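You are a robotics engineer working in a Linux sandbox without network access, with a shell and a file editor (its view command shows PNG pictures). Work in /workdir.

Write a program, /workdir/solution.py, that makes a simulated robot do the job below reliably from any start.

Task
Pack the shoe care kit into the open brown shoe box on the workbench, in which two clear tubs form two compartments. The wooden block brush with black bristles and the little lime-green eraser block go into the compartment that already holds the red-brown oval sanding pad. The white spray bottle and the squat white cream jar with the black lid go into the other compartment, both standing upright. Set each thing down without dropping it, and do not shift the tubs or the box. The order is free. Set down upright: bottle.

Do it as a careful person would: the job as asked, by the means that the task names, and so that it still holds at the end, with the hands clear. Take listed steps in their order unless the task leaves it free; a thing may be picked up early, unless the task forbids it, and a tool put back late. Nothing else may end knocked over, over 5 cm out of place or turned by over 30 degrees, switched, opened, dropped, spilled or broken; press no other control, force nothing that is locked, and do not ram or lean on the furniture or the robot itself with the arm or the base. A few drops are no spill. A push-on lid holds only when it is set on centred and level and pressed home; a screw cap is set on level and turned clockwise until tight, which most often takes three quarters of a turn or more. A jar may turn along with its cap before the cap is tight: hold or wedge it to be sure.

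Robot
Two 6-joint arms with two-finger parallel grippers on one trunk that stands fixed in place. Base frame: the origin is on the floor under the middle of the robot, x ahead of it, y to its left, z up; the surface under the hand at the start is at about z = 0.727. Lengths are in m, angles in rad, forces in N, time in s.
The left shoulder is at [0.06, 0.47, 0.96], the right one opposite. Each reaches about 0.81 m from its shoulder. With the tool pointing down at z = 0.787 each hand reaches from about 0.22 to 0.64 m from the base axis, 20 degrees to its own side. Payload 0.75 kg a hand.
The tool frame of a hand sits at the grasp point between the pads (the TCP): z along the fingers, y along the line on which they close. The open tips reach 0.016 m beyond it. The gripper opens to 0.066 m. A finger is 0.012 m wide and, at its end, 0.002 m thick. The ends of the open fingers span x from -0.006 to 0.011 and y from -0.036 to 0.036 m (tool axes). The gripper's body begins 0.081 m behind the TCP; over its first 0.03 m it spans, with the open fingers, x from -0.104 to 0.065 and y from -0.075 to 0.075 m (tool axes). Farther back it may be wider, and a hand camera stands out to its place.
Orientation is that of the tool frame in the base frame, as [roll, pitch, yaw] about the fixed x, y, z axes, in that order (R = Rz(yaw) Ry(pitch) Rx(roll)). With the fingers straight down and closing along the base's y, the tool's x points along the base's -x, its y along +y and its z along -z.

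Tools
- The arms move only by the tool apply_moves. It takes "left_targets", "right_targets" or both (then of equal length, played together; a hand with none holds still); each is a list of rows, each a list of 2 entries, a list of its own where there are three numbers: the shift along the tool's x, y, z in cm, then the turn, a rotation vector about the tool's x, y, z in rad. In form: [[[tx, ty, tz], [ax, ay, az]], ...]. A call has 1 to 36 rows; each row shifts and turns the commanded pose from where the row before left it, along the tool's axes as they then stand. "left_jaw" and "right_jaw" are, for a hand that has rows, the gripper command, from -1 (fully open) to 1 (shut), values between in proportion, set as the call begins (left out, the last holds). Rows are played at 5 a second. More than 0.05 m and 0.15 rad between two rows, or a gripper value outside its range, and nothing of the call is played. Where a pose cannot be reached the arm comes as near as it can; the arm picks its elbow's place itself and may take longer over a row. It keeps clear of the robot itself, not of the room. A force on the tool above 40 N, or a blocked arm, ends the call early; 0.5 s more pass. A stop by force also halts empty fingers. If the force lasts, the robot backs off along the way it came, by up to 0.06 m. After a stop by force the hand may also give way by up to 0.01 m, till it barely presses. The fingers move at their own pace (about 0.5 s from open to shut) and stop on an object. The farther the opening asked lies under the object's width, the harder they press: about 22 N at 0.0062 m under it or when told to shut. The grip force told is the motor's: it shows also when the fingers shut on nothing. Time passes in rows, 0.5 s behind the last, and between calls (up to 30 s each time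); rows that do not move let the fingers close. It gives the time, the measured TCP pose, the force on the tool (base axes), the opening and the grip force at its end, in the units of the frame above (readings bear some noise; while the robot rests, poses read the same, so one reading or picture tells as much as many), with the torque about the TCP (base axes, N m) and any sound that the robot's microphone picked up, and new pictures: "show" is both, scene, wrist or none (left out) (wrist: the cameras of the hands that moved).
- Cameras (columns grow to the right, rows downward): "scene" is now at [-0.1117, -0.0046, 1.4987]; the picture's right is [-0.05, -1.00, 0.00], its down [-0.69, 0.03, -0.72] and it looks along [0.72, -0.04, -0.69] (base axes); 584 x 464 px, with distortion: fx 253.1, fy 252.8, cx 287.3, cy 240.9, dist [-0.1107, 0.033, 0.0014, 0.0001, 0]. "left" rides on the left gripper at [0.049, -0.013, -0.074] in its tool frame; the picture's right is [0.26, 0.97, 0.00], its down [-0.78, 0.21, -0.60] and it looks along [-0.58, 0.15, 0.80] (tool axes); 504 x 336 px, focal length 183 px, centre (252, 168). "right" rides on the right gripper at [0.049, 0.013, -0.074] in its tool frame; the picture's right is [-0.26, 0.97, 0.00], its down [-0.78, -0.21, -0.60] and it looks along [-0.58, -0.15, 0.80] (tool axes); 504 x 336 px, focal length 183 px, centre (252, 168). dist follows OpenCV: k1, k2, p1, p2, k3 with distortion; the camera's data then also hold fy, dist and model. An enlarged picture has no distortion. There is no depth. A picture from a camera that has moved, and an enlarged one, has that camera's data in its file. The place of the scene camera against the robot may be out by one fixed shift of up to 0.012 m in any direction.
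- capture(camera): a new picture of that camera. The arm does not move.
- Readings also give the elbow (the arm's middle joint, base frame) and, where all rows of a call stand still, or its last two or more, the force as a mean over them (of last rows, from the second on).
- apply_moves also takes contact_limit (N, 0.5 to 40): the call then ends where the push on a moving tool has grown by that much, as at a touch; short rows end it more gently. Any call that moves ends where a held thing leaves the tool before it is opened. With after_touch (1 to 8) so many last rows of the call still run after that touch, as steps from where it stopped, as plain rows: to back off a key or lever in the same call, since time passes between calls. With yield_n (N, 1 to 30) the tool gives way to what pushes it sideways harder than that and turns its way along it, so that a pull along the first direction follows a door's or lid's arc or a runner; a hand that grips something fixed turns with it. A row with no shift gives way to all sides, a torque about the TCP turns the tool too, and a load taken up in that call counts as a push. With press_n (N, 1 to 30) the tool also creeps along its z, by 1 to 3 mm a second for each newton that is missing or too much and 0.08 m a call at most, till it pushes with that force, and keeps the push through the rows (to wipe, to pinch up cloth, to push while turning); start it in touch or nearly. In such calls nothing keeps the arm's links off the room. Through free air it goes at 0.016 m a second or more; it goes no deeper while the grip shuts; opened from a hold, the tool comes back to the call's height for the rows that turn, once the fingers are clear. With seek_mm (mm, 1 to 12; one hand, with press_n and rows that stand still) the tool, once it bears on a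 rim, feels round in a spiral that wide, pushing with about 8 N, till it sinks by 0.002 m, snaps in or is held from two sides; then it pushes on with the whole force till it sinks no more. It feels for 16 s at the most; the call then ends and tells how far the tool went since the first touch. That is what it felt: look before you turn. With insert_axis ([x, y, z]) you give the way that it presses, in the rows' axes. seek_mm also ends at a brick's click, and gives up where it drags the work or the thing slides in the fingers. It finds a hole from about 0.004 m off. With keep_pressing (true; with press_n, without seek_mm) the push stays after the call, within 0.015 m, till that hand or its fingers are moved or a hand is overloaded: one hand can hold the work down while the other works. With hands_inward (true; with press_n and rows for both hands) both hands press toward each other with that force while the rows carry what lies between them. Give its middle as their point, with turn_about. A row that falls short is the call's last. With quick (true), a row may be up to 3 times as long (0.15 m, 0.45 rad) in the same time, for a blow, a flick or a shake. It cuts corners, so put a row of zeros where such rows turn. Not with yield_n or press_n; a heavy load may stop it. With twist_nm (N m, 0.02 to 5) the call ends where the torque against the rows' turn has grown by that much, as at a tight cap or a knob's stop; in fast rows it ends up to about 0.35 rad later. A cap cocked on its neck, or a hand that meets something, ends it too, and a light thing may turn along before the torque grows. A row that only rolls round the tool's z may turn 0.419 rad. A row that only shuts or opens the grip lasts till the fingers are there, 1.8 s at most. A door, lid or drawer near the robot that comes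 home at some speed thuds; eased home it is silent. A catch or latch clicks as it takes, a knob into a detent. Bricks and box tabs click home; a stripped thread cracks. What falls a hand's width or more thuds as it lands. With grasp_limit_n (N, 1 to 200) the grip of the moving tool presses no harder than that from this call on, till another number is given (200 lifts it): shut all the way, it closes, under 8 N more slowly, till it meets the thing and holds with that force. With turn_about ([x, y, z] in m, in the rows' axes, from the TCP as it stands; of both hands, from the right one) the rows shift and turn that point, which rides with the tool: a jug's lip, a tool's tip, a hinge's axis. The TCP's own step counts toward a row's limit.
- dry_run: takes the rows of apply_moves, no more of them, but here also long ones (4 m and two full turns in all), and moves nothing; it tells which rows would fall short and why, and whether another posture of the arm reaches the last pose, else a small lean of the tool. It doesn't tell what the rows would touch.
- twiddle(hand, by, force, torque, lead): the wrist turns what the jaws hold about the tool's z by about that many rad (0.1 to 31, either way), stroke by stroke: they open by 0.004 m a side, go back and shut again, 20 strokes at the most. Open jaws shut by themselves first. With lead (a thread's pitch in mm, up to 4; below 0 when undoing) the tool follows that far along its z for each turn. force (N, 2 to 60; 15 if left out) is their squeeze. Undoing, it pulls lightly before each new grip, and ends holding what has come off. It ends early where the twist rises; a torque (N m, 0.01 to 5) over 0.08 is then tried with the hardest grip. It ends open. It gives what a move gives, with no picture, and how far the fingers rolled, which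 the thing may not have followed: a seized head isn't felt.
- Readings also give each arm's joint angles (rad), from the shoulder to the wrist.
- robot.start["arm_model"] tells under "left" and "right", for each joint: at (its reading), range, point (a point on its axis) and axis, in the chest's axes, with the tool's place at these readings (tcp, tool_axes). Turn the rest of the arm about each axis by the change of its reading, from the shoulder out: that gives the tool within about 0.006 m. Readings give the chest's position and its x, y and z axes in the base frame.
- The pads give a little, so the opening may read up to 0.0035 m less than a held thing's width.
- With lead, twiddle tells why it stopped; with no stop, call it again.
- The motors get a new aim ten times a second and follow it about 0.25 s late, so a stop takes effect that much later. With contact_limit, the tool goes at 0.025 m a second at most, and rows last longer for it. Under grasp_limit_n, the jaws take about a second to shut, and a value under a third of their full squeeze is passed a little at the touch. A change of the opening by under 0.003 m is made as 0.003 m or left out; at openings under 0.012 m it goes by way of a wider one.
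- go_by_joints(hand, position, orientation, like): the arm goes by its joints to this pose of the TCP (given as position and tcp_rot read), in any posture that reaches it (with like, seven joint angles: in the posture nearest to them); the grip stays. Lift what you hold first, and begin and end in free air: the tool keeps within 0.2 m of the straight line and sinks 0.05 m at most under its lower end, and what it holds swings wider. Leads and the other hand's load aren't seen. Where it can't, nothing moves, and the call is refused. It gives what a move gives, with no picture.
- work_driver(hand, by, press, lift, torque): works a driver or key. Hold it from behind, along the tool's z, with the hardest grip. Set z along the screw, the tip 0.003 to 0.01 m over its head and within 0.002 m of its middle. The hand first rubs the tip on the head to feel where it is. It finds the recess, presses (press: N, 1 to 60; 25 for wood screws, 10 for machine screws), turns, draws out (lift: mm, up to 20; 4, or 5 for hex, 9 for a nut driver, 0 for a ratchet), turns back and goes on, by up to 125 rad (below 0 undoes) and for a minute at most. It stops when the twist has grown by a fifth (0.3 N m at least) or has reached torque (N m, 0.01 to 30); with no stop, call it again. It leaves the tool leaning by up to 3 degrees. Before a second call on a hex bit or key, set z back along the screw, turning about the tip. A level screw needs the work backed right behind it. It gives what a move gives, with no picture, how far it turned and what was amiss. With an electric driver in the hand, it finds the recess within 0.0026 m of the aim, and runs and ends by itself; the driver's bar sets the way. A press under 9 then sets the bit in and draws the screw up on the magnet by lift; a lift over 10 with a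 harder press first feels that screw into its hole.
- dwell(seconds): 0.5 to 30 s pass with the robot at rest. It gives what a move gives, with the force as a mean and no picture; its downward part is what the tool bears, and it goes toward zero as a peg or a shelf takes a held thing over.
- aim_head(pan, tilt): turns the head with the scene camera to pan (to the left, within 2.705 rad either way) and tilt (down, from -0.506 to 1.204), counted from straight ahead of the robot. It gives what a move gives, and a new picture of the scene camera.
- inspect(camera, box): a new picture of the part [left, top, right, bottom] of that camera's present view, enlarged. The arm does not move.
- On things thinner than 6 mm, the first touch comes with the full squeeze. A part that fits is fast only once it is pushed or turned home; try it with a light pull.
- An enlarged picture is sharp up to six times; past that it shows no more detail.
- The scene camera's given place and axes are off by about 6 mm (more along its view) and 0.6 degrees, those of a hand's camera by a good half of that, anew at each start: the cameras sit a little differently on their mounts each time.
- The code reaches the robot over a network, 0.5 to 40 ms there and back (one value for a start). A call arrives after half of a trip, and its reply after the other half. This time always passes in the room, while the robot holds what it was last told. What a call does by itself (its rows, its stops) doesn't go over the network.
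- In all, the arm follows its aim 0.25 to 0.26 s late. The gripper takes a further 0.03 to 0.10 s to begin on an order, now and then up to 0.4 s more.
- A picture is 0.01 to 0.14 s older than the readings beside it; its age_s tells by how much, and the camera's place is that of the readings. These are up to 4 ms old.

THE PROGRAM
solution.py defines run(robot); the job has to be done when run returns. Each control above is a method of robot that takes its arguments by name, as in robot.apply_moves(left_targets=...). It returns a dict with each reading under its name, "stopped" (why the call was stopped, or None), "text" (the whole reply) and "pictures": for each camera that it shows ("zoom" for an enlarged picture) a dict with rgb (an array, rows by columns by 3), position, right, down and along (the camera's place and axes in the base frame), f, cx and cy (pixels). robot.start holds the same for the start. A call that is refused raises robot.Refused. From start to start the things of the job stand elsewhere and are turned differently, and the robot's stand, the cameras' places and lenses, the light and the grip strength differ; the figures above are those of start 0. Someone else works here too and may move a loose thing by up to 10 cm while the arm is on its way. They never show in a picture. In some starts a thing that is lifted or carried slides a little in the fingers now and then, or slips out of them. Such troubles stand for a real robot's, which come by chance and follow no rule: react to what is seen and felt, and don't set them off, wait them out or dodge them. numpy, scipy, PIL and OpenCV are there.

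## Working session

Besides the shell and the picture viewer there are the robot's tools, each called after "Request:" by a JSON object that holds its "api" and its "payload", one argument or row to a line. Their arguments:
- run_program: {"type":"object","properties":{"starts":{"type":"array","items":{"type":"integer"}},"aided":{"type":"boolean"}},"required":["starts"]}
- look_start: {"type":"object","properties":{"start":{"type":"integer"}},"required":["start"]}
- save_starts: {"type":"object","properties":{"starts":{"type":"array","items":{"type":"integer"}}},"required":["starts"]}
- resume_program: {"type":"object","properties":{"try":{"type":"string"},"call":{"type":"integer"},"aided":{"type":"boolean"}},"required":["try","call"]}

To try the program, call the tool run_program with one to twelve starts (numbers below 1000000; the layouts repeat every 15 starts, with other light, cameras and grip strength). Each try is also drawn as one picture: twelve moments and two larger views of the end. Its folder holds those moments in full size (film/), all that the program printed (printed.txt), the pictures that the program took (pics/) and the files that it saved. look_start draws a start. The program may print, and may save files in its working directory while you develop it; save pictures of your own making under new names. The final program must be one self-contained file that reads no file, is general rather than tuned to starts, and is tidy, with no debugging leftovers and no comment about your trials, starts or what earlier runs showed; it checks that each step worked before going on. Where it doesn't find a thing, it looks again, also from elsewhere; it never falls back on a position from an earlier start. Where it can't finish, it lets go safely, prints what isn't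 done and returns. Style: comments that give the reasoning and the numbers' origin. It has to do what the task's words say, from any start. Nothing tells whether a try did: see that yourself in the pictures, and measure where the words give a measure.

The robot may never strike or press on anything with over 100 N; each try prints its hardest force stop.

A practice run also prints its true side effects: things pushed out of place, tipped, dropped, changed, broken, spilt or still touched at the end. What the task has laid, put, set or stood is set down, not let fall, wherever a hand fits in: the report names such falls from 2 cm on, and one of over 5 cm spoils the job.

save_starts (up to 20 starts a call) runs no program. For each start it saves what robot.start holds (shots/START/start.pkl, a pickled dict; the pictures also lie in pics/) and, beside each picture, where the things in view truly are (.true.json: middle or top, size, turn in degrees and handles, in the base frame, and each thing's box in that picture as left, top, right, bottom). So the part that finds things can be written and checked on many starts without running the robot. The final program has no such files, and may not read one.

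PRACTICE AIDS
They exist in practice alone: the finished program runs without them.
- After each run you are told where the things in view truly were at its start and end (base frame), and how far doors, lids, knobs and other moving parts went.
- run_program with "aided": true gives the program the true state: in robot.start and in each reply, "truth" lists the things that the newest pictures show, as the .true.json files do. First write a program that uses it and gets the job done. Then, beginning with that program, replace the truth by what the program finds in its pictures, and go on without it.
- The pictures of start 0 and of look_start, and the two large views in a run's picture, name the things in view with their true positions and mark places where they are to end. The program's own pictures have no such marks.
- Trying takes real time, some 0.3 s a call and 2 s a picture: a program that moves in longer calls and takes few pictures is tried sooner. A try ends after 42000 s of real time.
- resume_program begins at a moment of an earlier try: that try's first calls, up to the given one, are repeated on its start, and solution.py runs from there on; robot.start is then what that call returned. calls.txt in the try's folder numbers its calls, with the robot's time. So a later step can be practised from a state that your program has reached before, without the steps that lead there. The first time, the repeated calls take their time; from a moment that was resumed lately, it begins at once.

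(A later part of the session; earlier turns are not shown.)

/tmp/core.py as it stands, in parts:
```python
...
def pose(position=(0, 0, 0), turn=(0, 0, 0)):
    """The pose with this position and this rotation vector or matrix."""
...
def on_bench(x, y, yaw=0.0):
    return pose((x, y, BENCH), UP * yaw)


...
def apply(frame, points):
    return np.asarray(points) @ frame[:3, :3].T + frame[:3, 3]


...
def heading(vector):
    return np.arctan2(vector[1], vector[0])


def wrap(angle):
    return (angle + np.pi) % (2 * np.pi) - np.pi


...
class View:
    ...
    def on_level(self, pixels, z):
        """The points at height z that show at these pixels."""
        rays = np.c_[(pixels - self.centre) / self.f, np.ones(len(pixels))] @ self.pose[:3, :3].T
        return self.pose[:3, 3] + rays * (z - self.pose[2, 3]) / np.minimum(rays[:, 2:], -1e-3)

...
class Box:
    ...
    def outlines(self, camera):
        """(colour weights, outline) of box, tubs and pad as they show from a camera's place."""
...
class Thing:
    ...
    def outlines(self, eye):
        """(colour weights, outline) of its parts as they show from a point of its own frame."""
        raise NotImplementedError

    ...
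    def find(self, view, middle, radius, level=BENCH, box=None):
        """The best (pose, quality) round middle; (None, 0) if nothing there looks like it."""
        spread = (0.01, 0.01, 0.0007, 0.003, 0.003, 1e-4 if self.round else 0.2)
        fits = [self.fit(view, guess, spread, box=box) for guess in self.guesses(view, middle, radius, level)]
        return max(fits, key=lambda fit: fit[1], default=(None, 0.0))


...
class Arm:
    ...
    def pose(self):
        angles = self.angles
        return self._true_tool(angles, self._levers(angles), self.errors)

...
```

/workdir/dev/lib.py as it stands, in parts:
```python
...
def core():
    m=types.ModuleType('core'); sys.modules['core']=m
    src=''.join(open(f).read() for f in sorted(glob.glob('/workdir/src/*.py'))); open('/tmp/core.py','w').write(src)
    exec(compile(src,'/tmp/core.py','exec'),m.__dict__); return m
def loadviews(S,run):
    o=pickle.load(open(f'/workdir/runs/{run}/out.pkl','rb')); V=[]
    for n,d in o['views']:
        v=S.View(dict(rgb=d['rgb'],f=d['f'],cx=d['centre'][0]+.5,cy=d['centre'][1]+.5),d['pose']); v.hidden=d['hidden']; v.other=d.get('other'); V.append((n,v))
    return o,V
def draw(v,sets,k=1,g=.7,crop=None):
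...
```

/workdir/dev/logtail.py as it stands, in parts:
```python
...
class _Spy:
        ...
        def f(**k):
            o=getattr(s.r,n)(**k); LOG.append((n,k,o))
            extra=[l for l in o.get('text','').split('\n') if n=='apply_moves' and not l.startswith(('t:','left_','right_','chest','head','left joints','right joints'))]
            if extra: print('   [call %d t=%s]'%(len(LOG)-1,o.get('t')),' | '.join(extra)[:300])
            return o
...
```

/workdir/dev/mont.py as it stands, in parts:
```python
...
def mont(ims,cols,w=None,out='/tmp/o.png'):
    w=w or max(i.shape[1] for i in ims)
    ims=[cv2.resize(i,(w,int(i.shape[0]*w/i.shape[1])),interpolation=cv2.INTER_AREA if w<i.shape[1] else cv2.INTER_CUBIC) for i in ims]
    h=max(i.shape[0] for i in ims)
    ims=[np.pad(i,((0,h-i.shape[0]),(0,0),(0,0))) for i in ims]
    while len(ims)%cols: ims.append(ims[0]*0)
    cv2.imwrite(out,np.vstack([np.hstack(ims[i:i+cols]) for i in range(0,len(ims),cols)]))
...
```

```bash
cd /workdir && cat src/50_plan.py dev/test_job.py dev/lib.py dev/logtail.py dev/plantest.py dev/mont.py
```

```text
# ---------------------------------------------------------------------------------- planning

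LEANS = np.radians(np.arange(10, 41, 5))  # the arms reach into the box only with the fingers leaning ahead
SPARE = 0.005  # the cost of a near miss falls to 1/e with each such step of clearance


def gripper_parts(arm, gap):
    """(points in the tool's frame, radius round them) for each part that may touch something."""
    fingers = finger_sections(gap)
    return [(np.linspace(fingers[:, :-1], fingers[:, 1:], 4)[:3].reshape(-1, 3), 0.0),
            (np.vstack([grid((-0.01, 0.016), steps(0.075, 0.0125), [-0.075]),  # the rail
                        grid((-0.015, 0.03), steps(0.075, 0.0125), [-0.093])]), 0.0),
            (np.array([(0.054, -0.014 * arm.side, -0.081)]), 0.013),  # the hand camera
            (grid((-0.104, -0.08, -0.055, -0.03), steps(0.022, 0.022), [-0.095]), 0.0),  # the bracket opposite
            (grid([0], [0], (-0.125, -0.16, -0.2)), 0.035)]  # motor and wrist


def opening(thing, play):
    return min(OPEN, thing.width + play)


class Room:
    """What the hands must keep clear of. All of it narrows upward, so straight up is always free."""

    def __init__(self, box, places):
        self.box, self.places = box, places

    def distance(self, points, but):
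        """Distance of points from the nearest obstacle, leaving out the bench and one thing."""
        local = apply(inv(self.box.pose), points)
        wall = abs(plan_distance(local, BOX_HALF - BOX_WALL / 2)) - BOX_WALL / 2
        distances = [self._from_wall(wall, local[..., 2] - BOX_HEIGHT),
                     prism_distance(points, (0.178, 0.6), 0, 0.84)]  # the robot's own deck
        for tub, frame in self.box.tubs.items():
            local = apply(inv(frame), points)
            share = np.clip(local[..., 2] / tub.height, 0, 1)
            inside = -plan_distance(local, [a + share * (b - a) for a, b in zip(tub.floor, tub.mouth)], TUB_CORNER)
            wall = np.maximum(inside, plan_distance(local, tub.rim, TUB_CORNER))
            distances.append(self._from_wall(wall, local[..., 2] - tub.height))
        distances += [thing.distance(frame, points) for thing, frame in self.places.items() if thing is not but]
        return np.min(distances, 0)

    @staticmethod
    def _from_wall(beside, above):
        return np.where(above > 0, np.hypot(np.maximum(beside, 0), above), np.maximum(beside, above))

    def _through_wall(self, points, tools):
        """How far under the rim (negative) points lie that are across the box's thin wall from the TCP."""
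        local = apply(inv(self.box.pose), points)
        side = plan_distance(local, BOX_HALF)
        across = side * plan_distance(apply(inv(self.box.pose), tools[:, None, :3, 3]), BOX_HALF) < 0
        return np.where(across, local[..., 2] - BOX_HEIGHT, 1.0)

    def clearances(self, arm, tools, gap, thing, held=None):
        """Clearance (pose, part) of gripper, forearm and, if its pose in the tool is given, the thing."""
        parts = gripper_parts(arm, gap) + ([] if held is None else [(apply(held, thing.points), 0.0)])
        wrist, elbow = arm.wrist_and_elbow(tools)
        result = [self.distance(np.linspace(wrist, elbow, 12, axis=1), thing).min(1) - 0.03]
        for local, radius in parts:
            points = np.einsum("kij,nj->kni", tools[:, :3, :3], local) + tools[:, None, :3, 3]
            result.append(np.minimum(self.distance(points, thing), self._through_wall(points, tools)).min(1) - radius)
        return np.transpose(result)

    def costs(self, arm, tools, gap, thing, held=None, margin=0.0):
        """The cost of each tool pose: 1 for each part that just touches, infinite if out of reach.

        The arm must also reach the pose over it from which the thing clears the box's wall.
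        """
        fine = arm.reaches(tools) & arm.reaches(shifted(tools, UP * (BOX_HEIGHT + 0.012)))
        costs = np.full(len(tools), np.inf)
        if fine.any():
            costs[fine] = np.exp((margin - self.clearances(arm, tools[fine], gap, thing, held)) / SPARE).sum(1)
        return costs


def pinch_pose(x, z, lean, roll=0.0):
    """The tool in a thing's frame, with the lowest corner of the fingertips at height z."""
    return tool_pose((x, 0, z + 0.005 * np.sin(lean)), 0.0, lean, roll) @ pose((-0.0025, 0, -TIP))


@dataclass
class Plan:
    cost: float
    arm: Arm
    grasp: np.ndarray  # the tool in the thing's frame as it takes hold
    target: np.ndarray  # the thing's pose in its tub


def targets(box, thing):
    """The poses in its tub that are considered for a thing."""
    if isinstance(thing, Brush):  # it fits lengthwise only
        yaws = grid((0, 180), steps(24, 6)).sum(1)
    else:
        yaws = np.arange(0, 360, 10)
    return np.array([box.tubs[thing.tub] @ pose((x, y, thing.tub.rest), UP * yaw)
                     for x, y in thing.spots for yaw in np.radians(yaws)])


def setting_down(room, arm, thing, held, poses, tilts=(0.0,)):
    """(costs, tool poses) for setting a thing, held so in the tool, down at each of these poses.

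    Where that helps, it may meet the floor tipped a little about the line between the fingers.
    """
    options = []
    for tilt in tilts:
        tip = pose(turn=inv(held)[:3, 1] * tilt)
        tip = shifted(tip, -UP * apply(tip, thing.points)[:, 2].min())
        tools = poses @ tip @ inv(held)
        costs = room.costs(arm, tools, opening(thing, 0.008), thing, held)
        options.append((costs + thing.tilt_cost * tilt ** 2, tools))
    costs, tools = map(np.array, zip(*options))
    best = costs.argmin(0), np.arange(len(poses))
    return costs[best], tools[best]


def plans(room, arms, thing):
    """The cheapest plan for each pose in the tub that the thing can be brought to."""
    poses, best = targets(room.box, thing), {}
    yaws = np.radians(np.arange(0, 360, 10 if thing.round else 180))
    rolls = np.radians([0] if thing.round else steps(18, 6))  # a block squares up as the fingers shut
    for arm, lean, (x, z, pinch_cost) in itertools.product(arms, LEANS, thing.pinches):
        choices = grid(yaws, rolls)
        grasps = np.array([pose(turn=UP * yaw) @ pinch_pose(x, z, lean, roll) for yaw, roll in choices])
        tools = room.places[thing] @ grasps
        # On the open bench there is room to keep a centimetre more away; turning the wrist far costs a little.
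        twist = wrap(heading(tools[:, :2, 1].T) - np.pi / 2 - heading(room.places[thing][:3, 3] - arm.shoulder))
        taking = (room.costs(arm, tools, opening(thing, 0.02), thing, margin=0.006)
                  + 3 * choices[:, 1] ** 2 + 0.02 * twist ** 2 + 0.5 * lean ** 2 + pinch_cost)
        if not np.isfinite(taking.min()):
            continue
        costs = taking.min() + setting_down(room, arm, thing, inv(pinch_pose(x, z, lean)), poses)[0]
        for i in np.flatnonzero(np.isfinite(costs)):
            if i not in best or costs[i] < best[i].cost:
                best[i] = Plan(costs[i], arm, grasps[taking.argmin()], poses[i])
    return list(best.values())


def crowding(thing, poses, other, other_poses):
    """The cost (pose, other pose) of how near the two things would stand."""
    feet = np.array([apply(frame, strokes(oblong(thing.solids[0][0], 0.005, thing.solids[0][3]), 24)[:, 0])
                     for frame in poses])
    return np.transpose([np.exp(-other.distance(frame, feet).min(1) / SPARE) for frame in other_poses])


def choose(room, arms, thing, partner):
    """The best plan for a thing, and the pose that it leaves for the partner that joins it later."""
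    own = plans(room, arms, thing)
    if not own:
        raise Trouble(f"no hand reaches both the {thing.name} and its tub")
    later = plans(room, arms, partner) if partner in room.places else []
    if partner is not None and not later:
        later = [Plan(0.0, None, None, frame) for frame in targets(room.box, partner)]
    if not later:
        return min(own, key=lambda plan: plan.cost), None
    costs = (np.add.outer([plan.cost for plan in own], [plan.cost for plan in later])
             + crowding(thing, [plan.target for plan in own], partner, [plan.target for plan in later]))
    i, j = np.unravel_index(costs.argmin(), costs.shape)
    return own[i], later[j].target


class Job:
    def __init__(self, robot):
        self.link = Link(robot)
        self.arms = [Arm(self.link, name) for name in ("left", "right")]
        self.head = None
        self.head_correction = np.eye(4)
    def aim_head(self,pan,tilt):
        self.head=self.link.call('aim_head',pan=pan,tilt=tilt)['pictures']['scene']
    def head_view(self, point, width):
        head=self.head
        local=apply(inv(self.head_correction@camera_pose(head)),point)
        flat=local[:2]/local[2]; r=flat@flat; k=head['dist']
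        middle=head['f']*flat*(1+k[0]*r+k[1]*r*r)+(head['cx'],head['cy'])
        size=np.array(head['rgb'].shape[1::-1])
        half=size/size[0]*head['f']*width/2/local[2]
        middle=np.clip(middle,half,size-half)
        p=self.link.call('inspect',camera='scene',box=[int(v) for v in (*(middle-half),*(middle+half))])['pictures']['zoom']
        return View(p,self.head_correction@camera_pose(p))
def run(robot):
    import time
    j=Job(robot); out={'views':[]}
    park=lambda a:tool_pose((.22,a.side*.56,1.03),0)
    for a in j.arms: a.move(park(a))
    j.aim_head(0,.95)
    v=j.head_view((.45,0,BENCH),1.1); t=time.time(); g=spot_box(v); print('spot',g[:3,3],heading(g[:,0]),time.time()-t)
    out['views'].append(('all',v))
    v=j.head_view(apply(g,UP*.06),.42); f,j.head_correction,q=fit_box(v,g,True); v.pose=j.head_correction@v.pose; box=Box(f,v)
    out['views'][0][1].pose=j.head_correction@out['views'][0][1].pose
    out['views'].append(('box',v))
    print('box',f[:3,3],heading(f[:,0]),q,[(inv(f)@t)[:2,3] for t in box.tubs.values()])
    for y in(.25,-.25): out['views'].append(('side',j.head_view((.42,y,BENCH+.03),.66)))
    T={t['name']:t for l in LOG for t in l[2].get('truth',[])}
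    B=np.array(T['brown shoe box']['centre']); B[2]=BENCH; W=f@pose(-B); out['W']=W; out['T']=T; out['box']=f
    for n in('brown shoe cream jar','shoe cleaner bottle','black bristle brush','lime eraser block'): out['views'].append(('close '+n,j.head_view(apply(W,T[n]['centre']),.3)))
    for a in j.arms:
        shots=[]
        for az,lean,D in((75,40,.28),(50,50,.33),(35,30,.28),(0,35,.3),(5,20,.18),(40,25,.18)):
            p=tool_pose(f[:3,3]+(0,a.side*.04,.075),-a.side*np.radians(az),np.radians(lean))@pose(-UP*D)
            a.move(p); shots.append((a.look(),a.angles))
        t=time.time(); q=a.calibrate(shots,box); a.calibrated=True
        print(a.name,'calib %.2f %.1fs'%(q,time.time()-t),np.degrees(a.errors[:6]).round(1),(a.errors[6:]*1e3).round(1))
        for v,ang in shots:
            v.pose=a._true_tool(ang,a._levers(ang),a.errors)@a._camera_mount(a.errors); out['views'].append(('cal '+a.name,v))
        for n,z in ((('brown shoe cream jar',.84),('shoe cleaner bottle',.92)) if a.side>0 else (('black bristle brush',.84),('lime eraser block',.82))):
            c=apply(W,T[n]['centre']); az=-a.side*1.5 if n!='lime eraser block' else .3
            g=tool_pose((c[0]-.02*np.cos(az),c[1]-.02*np.sin(az),z),az,.3); hi=shifted(g,UP*(.96-z))
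            a.move(hi,g); e=[]
            for i in range(4):
                e.append((1e3*(a.pose-g)[:3,3]).round(1)); a.move(g)
            print(n,*e)
            out['views'].append(('hover '+n,a.look())); a.move(hi)
        a.move(park(a))
    l,r=j.arms
    r.move(tool_pose((.33,-.1,1.05),np.pi/2,np.radians(70)))
    for az in (0,-np.pi/2):
        l.move(tool_pose((.33,.13,.96),az)); v=r.look(); v.other=l.pose; out['views'].append(('grip',v))
        z=View(j.link.call('inspect',camera='right',box=[126,0,378,168])['pictures']['zoom'],v.pose); z.other=l.pose; out['views'].append(('gripz',z))
    out['views']=[(n,{k:x for k,x in v.__dict__.items() if k!='tone'}) for n,v in out['views']]
    pickle.dump(out,open('out.pkl','wb'))
import numpy as np, cv2, pickle, json, sys
from scipy.spatial.transform import Rotation as Rot
from scipy.optimize import least_squares
np.set_printoptions(precision=4,suppress=True,linewidth=160)
sys.path.insert(0,'/workdir/dev'); sys.path.insert(0,'/workdir')
from mont import mont
def loadpic(base):
    c=json.load(open(base+'.json')); c={k:(np.array(v) if isinstance(v,list) else v) for k,v in c.items()}
    c['rgb']=cv2.imread(base+'.png')[...,::-1].copy(); return c
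def camR(c): return np.stack([c['right'],c['down'],c['along']],1)
def proj(c,P,R=None,t=None):
    R=camR(c) if R is None else R; t=c['position'] if t is None else t
    d=(np.atleast_2d(P)-t)@R; x=d[:,0]/d[:,2]; y=d[:,1]/d[:,2]
    if 'dist' in c:
        k=c['dist']; r=x*x+y*y; s=1+k[0]*r+k[1]*r*r; x,y=x*s+2*k[2]*x*y+k[3]*(r+2*x*x),y*s+k[2]*(r+2*y*y)+2*k[3]*x*y
    return np.stack([c['f']*x+c['cx'], c.get('fy',c['f'])*y+c['cy']],1)
def ray(c,uv,R=None):
    R=camR(c) if R is None else R; uv=np.atleast_2d(uv).astype(float)
    return np.stack([(uv[:,0]-c['cx'])/c['f'],(uv[:,1]-c['cy'])/c.get('fy',c['f']),np.ones(len(uv))],1)@R.T
def gam(im,g=0.7): return (255*(im/255.)**g).astype('uint8')
def grid(im,box,k,step=20,g=0.7):
    l,t,r,b=box; o=cv2.resize(gam(im[t:b,l:r,::-1],g),None,fx=k,fy=k,interpolation=cv2.INTER_CUBIC)
    for x in range((l//step+1)*step,r,step):
        X=int((x-l+.5)*k); cv2.putText(o,str(x),(X-10,10),0,.35,(0,255,255))
        for y in range((t//step+1)*step,b,step): cv2.circle(o,(X,int((y-t+.5)*k)),1,(0,255,255),-1)
    for y in range((t//step+1)*step,b,step): cv2.putText(o,str(y),(0,int((y-t+.5)*k)+3),0,.35,(0,255,255))
    return o
import types,glob
def core():
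    m=types.ModuleType('core'); sys.modules['core']=m
    src=''.join(open(f).read() for f in sorted(glob.glob('/workdir/src/*.py'))); open('/tmp/core.py','w').write(src)
    exec(compile(src,'/tmp/core.py','exec'),m.__dict__); return m
def loadviews(S,run):
    o=pickle.load(open(f'/workdir/runs/{run}/out.pkl','rb')); V=[]
    for n,d in o['views']:
        v=S.View(dict(rgb=d['rgb'],f=d['f'],cx=d['centre'][0]+.5,cy=d['centre'][1]+.5),d['pose']); v.hidden=d['hidden']; v.other=d.get('other'); V.append((n,v))
    return o,V
def draw(v,sets,k=1,g=.7,crop=None):
    im=gam(np.uint8(v.rgb[...,::-1]),g).copy()
    cs=cv2.findContours(v.hidden,cv2.RETR_LIST,cv2.CHAIN_APPROX_NONE)[0]; cv2.drawContours(im,cs,-1,(160,90,0),1)
    im=cv2.resize(im,None,fx=k,fy=k,interpolation=cv2.INTER_CUBIC)
    for P,col in zip(sets,[(0,0,255),(0,255,0),(255,0,255),(255,255,0),(0,255,255)]*5):
        for u in v.project(np.asarray(P).reshape(-1,3)):
            if abs(u).max()<5000: cv2.circle(im,(int((u[0]+.5)*k),int((u[1]+.5)*k)),1,col,-1)
    if crop is not None:
        u=(v.project(np.asarray(crop[0]))*k).astype(int); h=crop[1]
        im=np.pad(im,((2*h,2*h),(2*h,2*h),(0,0))); u=np.clip(u,-h,np.array(im.shape[1::-1])-3*h); im=im[u[1]+h:u[1]+3*h,u[0]+h:u[0]+3*h]
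    return im

import pickle
np.set_printoptions(precision=4,suppress=True,linewidth=200)
LOG=[]
_run=run
class _Spy:
    def __init__(s,r): s.r=r; s.start=r.start; s.Refused=r.Refused; LOG.append(('start',{},r.start))
    def __getattr__(s,n):
        def f(**k):
            o=getattr(s.r,n)(**k); LOG.append((n,k,o))
            extra=[l for l in o.get('text','').split('\n') if n=='apply_moves' and not l.startswith(('t:','left_','right_','chest','head','left joints','right joints'))]
            if extra: print('   [call %d t=%s]'%(len(LOG)-1,o.get('t')),' | '.join(extra)[:300])
            return o
        return f
def run(robot):
    try: _run(_Spy(robot))
    finally: pickle.dump(LOG,open('log.pkl','wb'))
import sys,time; sys.path.insert(0,'/workdir/dev')
from lib import *
S=core()
NM={'cream jar':'brown shoe cream jar','spray bottle':'shoe cleaner bottle','brush':'black bristle brush','eraser':'lime eraser block'}
def setup(s):
    T={t['name']:t for c in ['scene','left','right'] for t in json.load(open(f'/workdir/shots/{s}/pics/000_{c}.true.json'))['things']}
    class R: start=pickle.load(open(f'/workdir/shots/{s}/start.pkl','rb'))
    l=S.Link(R); arms=[S.Arm(l,h) for h in('left','right')]
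    box=S.Box.__new__(S.Box); box.pose=S.on_bench(*T['brown shoe box']['centre'][:2]); box.tubs={t:box.pose@S.pose((0,t.y,0)) for t in(S.PAD_TUB,S.FREE_TUB)}
    return arms,S.Room(box,{k:S.on_bench(*T[NM[k.name]]['centre'][:2],np.radians(T[NM[k.name]]['yaw'])) for k in S.KIT})
if __name__=='__main__':
  for s in map(int,sys.argv[1:]):
    arms,room=setup(s); todo=list(S.KIT); t=time.time()
    for k in S.KIT:
        todo.remove(k); partner=next((o for o in todo if o.tub is k.tub),None)
        try: p,_=S.choose(room,arms,k,partner)
        except S.Trouble as e: print(s,e); continue
        g=room.places[k]@p.grasp; n=p.arm._numbers(g); tip=S.apply(p.grasp,[.0025,0,.016]); lean=-n[4]
        held=np.linalg.inv(S.pinch_pose(np.hypot(*tip[:2]),tip[2]-.005*np.sin(lean),lean))
        tl=p.target@np.linalg.inv(held); loc=np.linalg.inv(room.box.tubs[k.tub])@p.target
        c=lambda x:np.minimum(99,(x[0]*1e3).round()).astype(int)
        print('%2d %-6s %s c%.2f az%4.0f lean%3.0f roll%3.0f x%2.0f z%2.0f'%(s,k.name[-6:],p.arm.name[0],p.cost,np.degrees(n[6]),np.degrees(lean),np.degrees(n[3]),np.hypot(*tip[:2])*1e3,tip[2]*1e3),c(room.clearances(p.arm,g[None],S.opening(k,.02),k)).min(),'->',(loc[:2,3]*1e3).round().astype(int),'%.0f'%np.degrees(S.heading(loc[:,0])),c(room.clearances(p.arm,tl[None],S.opening(k,.008),k,held))[[1,2,3,6]])
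        room.places[k]=p.target
  print(time.time()-t)
import sys,cv2,numpy as np
def mont(ims,cols,w=None,out='/tmp/o.png'):
    w=w or max(i.shape[1] for i in ims)
    ims=[cv2.resize(i,(w,int(i.shape[0]*w/i.shape[1])),interpolation=cv2.INTER_AREA if w<i.shape[1] else cv2.INTER_CUBIC) for i in ims]
    h=max(i.shape[0] for i in ims)
    ims=[np.pad(i,((0,h-i.shape[0]),(0,0),(0,0))) for i in ims]
    while len(ims)%cols: ims.append(ims[0]*0)
    cv2.imwrite(out,np.vstack([np.hstack(ims[i:i+cols]) for i in range(0,len(ims),cols)]))
if __name__=='__main__':
    g=float(sys.argv[3])
    mont([(255*(cv2.imread(f)/255.)**g).astype('uint8') for f in sys.argv[4:]],int(sys.argv[1]),int(sys.argv[2]))
```

View /workdir/start0/pics/000_scene.png

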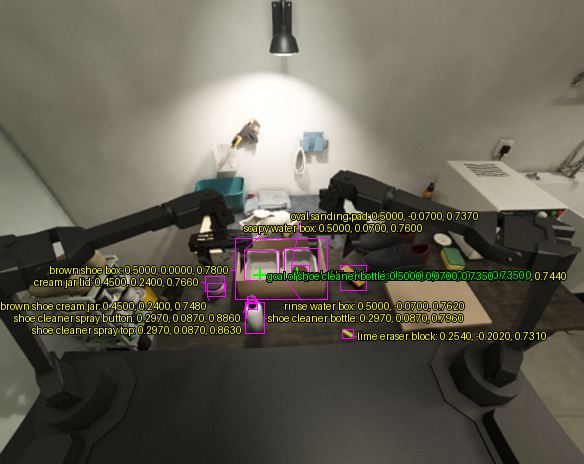

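```bash
cd /workdir && cat > dev/dettest.py <<'EOF'
import sys,time; sys.path.insert(0,'/workdir/dev')
from lib import *
S=core()
NM={'cream jar':'brown shoe cream jar','spray bottle':'shoe cleaner bottle','brush':'black bristle brush','eraser':'lime eraser block'}
o,V=loadviews(S,'005_start0'); W,T=o['W'],o['T']
ims=[]
for k in S.KIT:
    n=NM[k.name]; tr=W@S.on_bench(*T[n]['centre'][:2],np.radians(T[n]['yaw']))
    for vn,v in V:
        if vn=='side':
            mid=v.on_level(np.array([v.centre]),S.BENCH)[0]
            if mid[1]*tr[1,3]<0: continue
            args=(mid,.27)
        elif vn.endswith(n): args=(tr[:3,3]+(.004,-.003,0),.03)
        else: continue
        t=time.time(); f,q=k.find(v,*args); t=time.time()-t
        if f is None: print(k.name,vn,'none'); f=tr
        else: print(k.name,vn,'q %.2f'%q,((f-tr)[:3,3]*1e3).round(1),'%.1f'%np.degrees(S.wrap(2*(S.heading(f[:,0])-S.heading(tr[:,0])))/2),'%.1fs'%t)
        sets=[S.apply(f,ol[:,0]) for _,ol in k.outlines(S.apply(np.linalg.inv(f),v.pose[:3,3]))]
        ims.append(draw(v,sets,k=3 if vn=='side' else 2,crop=(S.apply(tr,S.UP*k.height/2),200)))
mont(ims,3,400)
EOF
python dev/dettest.py
```

```text
cream jar side q 0.74 [0.2 0.6 0. ] -90.0 1.2s
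cream jar side q 0.37 [ 121.1 -288.7   -0. ] -90.0 1.6s
cream jar close brown shoe cream jar q 0.70 [-0.2  0.5  0.2] -90.0 0.3s
cream jar hover brown shoe cream jar q 0.66 [ 1.1 -1.9  0.1] -90.0 0.2s
eraser close lime eraser block q 0.79 [-0.  -0.5  0. ] -2.6 0.0s
eraser hover lime eraser block q 0.94 [-0.9 -0.3 -0.1] 0.7 0.0s
brush close black bristle brush q 0.63 [ 0.6 -0.4  0.1] 0.2 0.0s
brush hover black bristle brush q 0.08 [  1.3 -15.2   0.1] -19.5 0.0s
spray bottle side q 0.83 [-0.1  0.   0.2] -90.0 1.5s
spray bottle side q 0.59 [ 0.3 -0.2 -0. ] -90.0 1.1s
spray bottle close shoe cleaner bottle q 0.82 [-0.4 -0.1  0.5] -90.0 0.2s
spray bottle hover shoe cleaner bottle q 0.54 [-2.1 -3.9 -0.2] -90.0 0.1s
```

View /tmp/o.png

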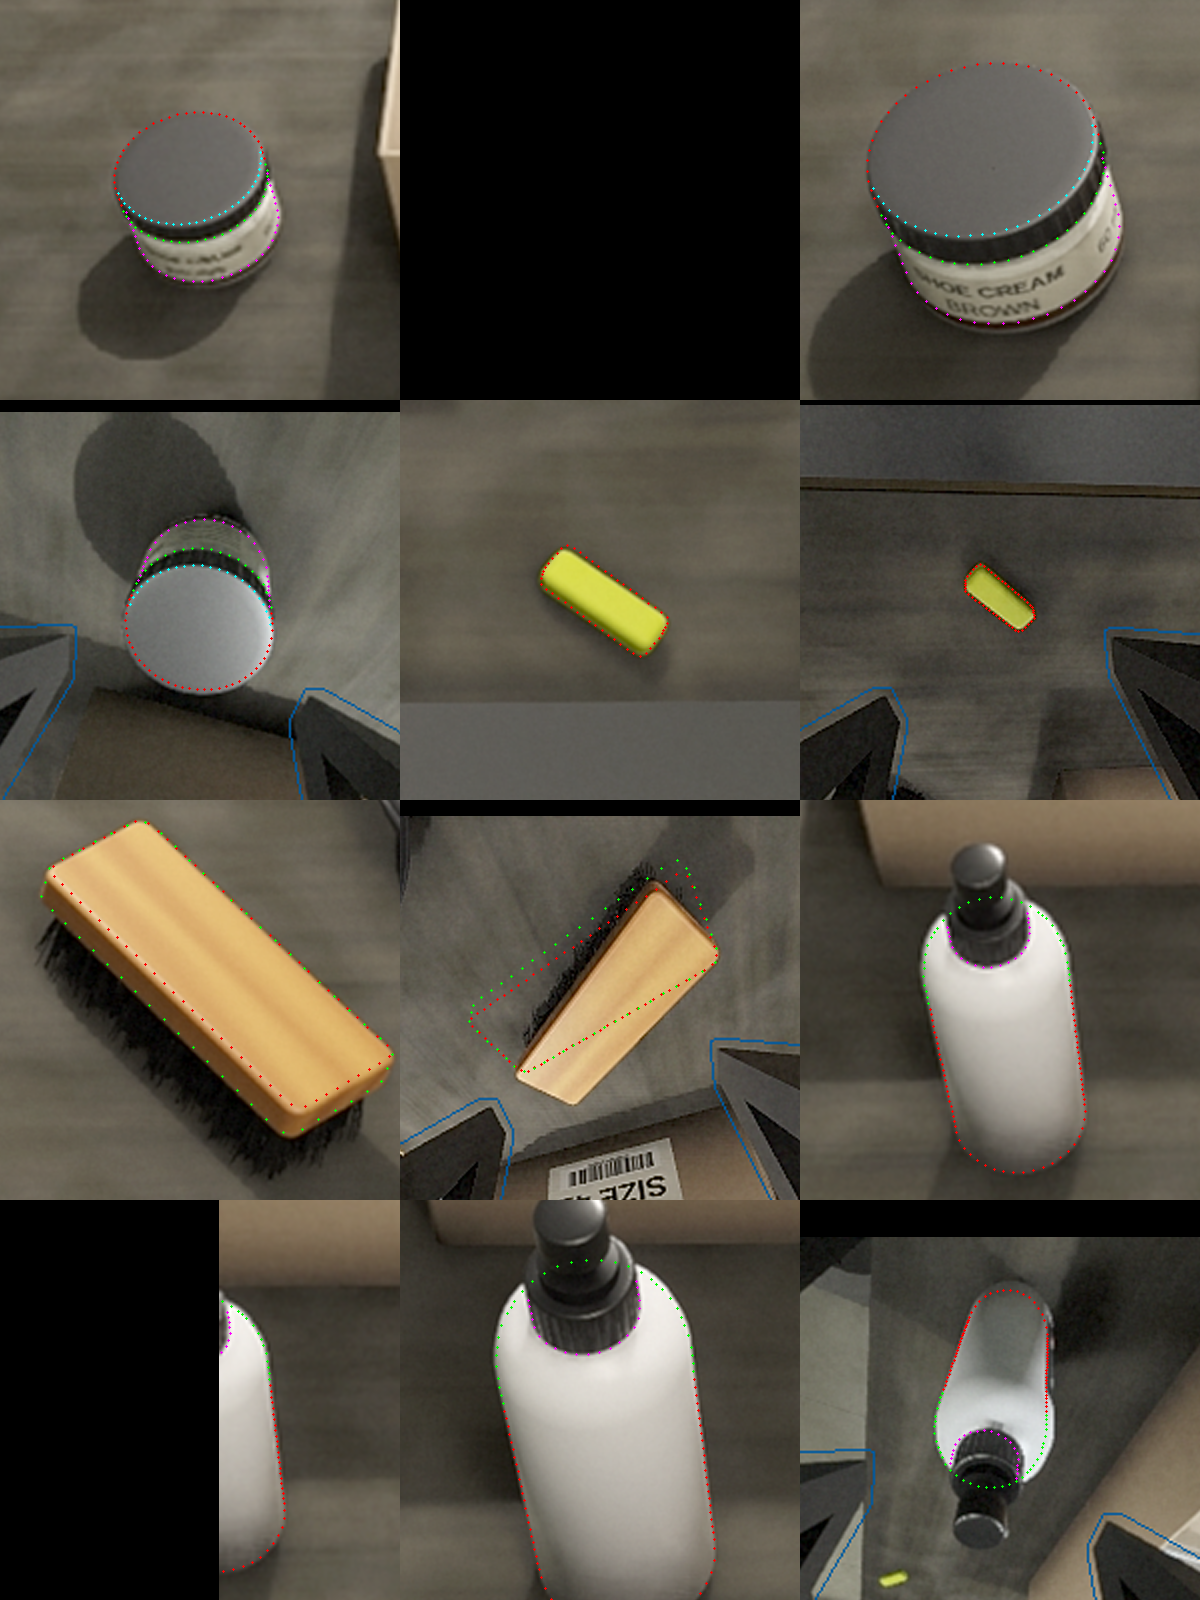

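```bash
cd /workdir && cat > /tmp/a.py <<'EOF'
import sys,time; sys.path.insert(0,'/workdir/dev')
from lib import *
S=core()
o,V=loadviews(S,'005_start0')
for n,v in V[:4]: print(n,v.rgb.shape,v.f,v.centre)
mont([draw(v,[]) for n,v in V[:4]],2,700,out='/tmp/o2.png')
EOF
python /tmp/a.py
```

```text
all (462, 584, 3) 473.1 [293.2 246.5]
box (462, 584, 3) 1263.9 [277.4 380.4]
side (462, 584, 3) 748.9 [509.6 250. ]
side (462, 584, 3) 747.6 [ 67.5 253.1]
```

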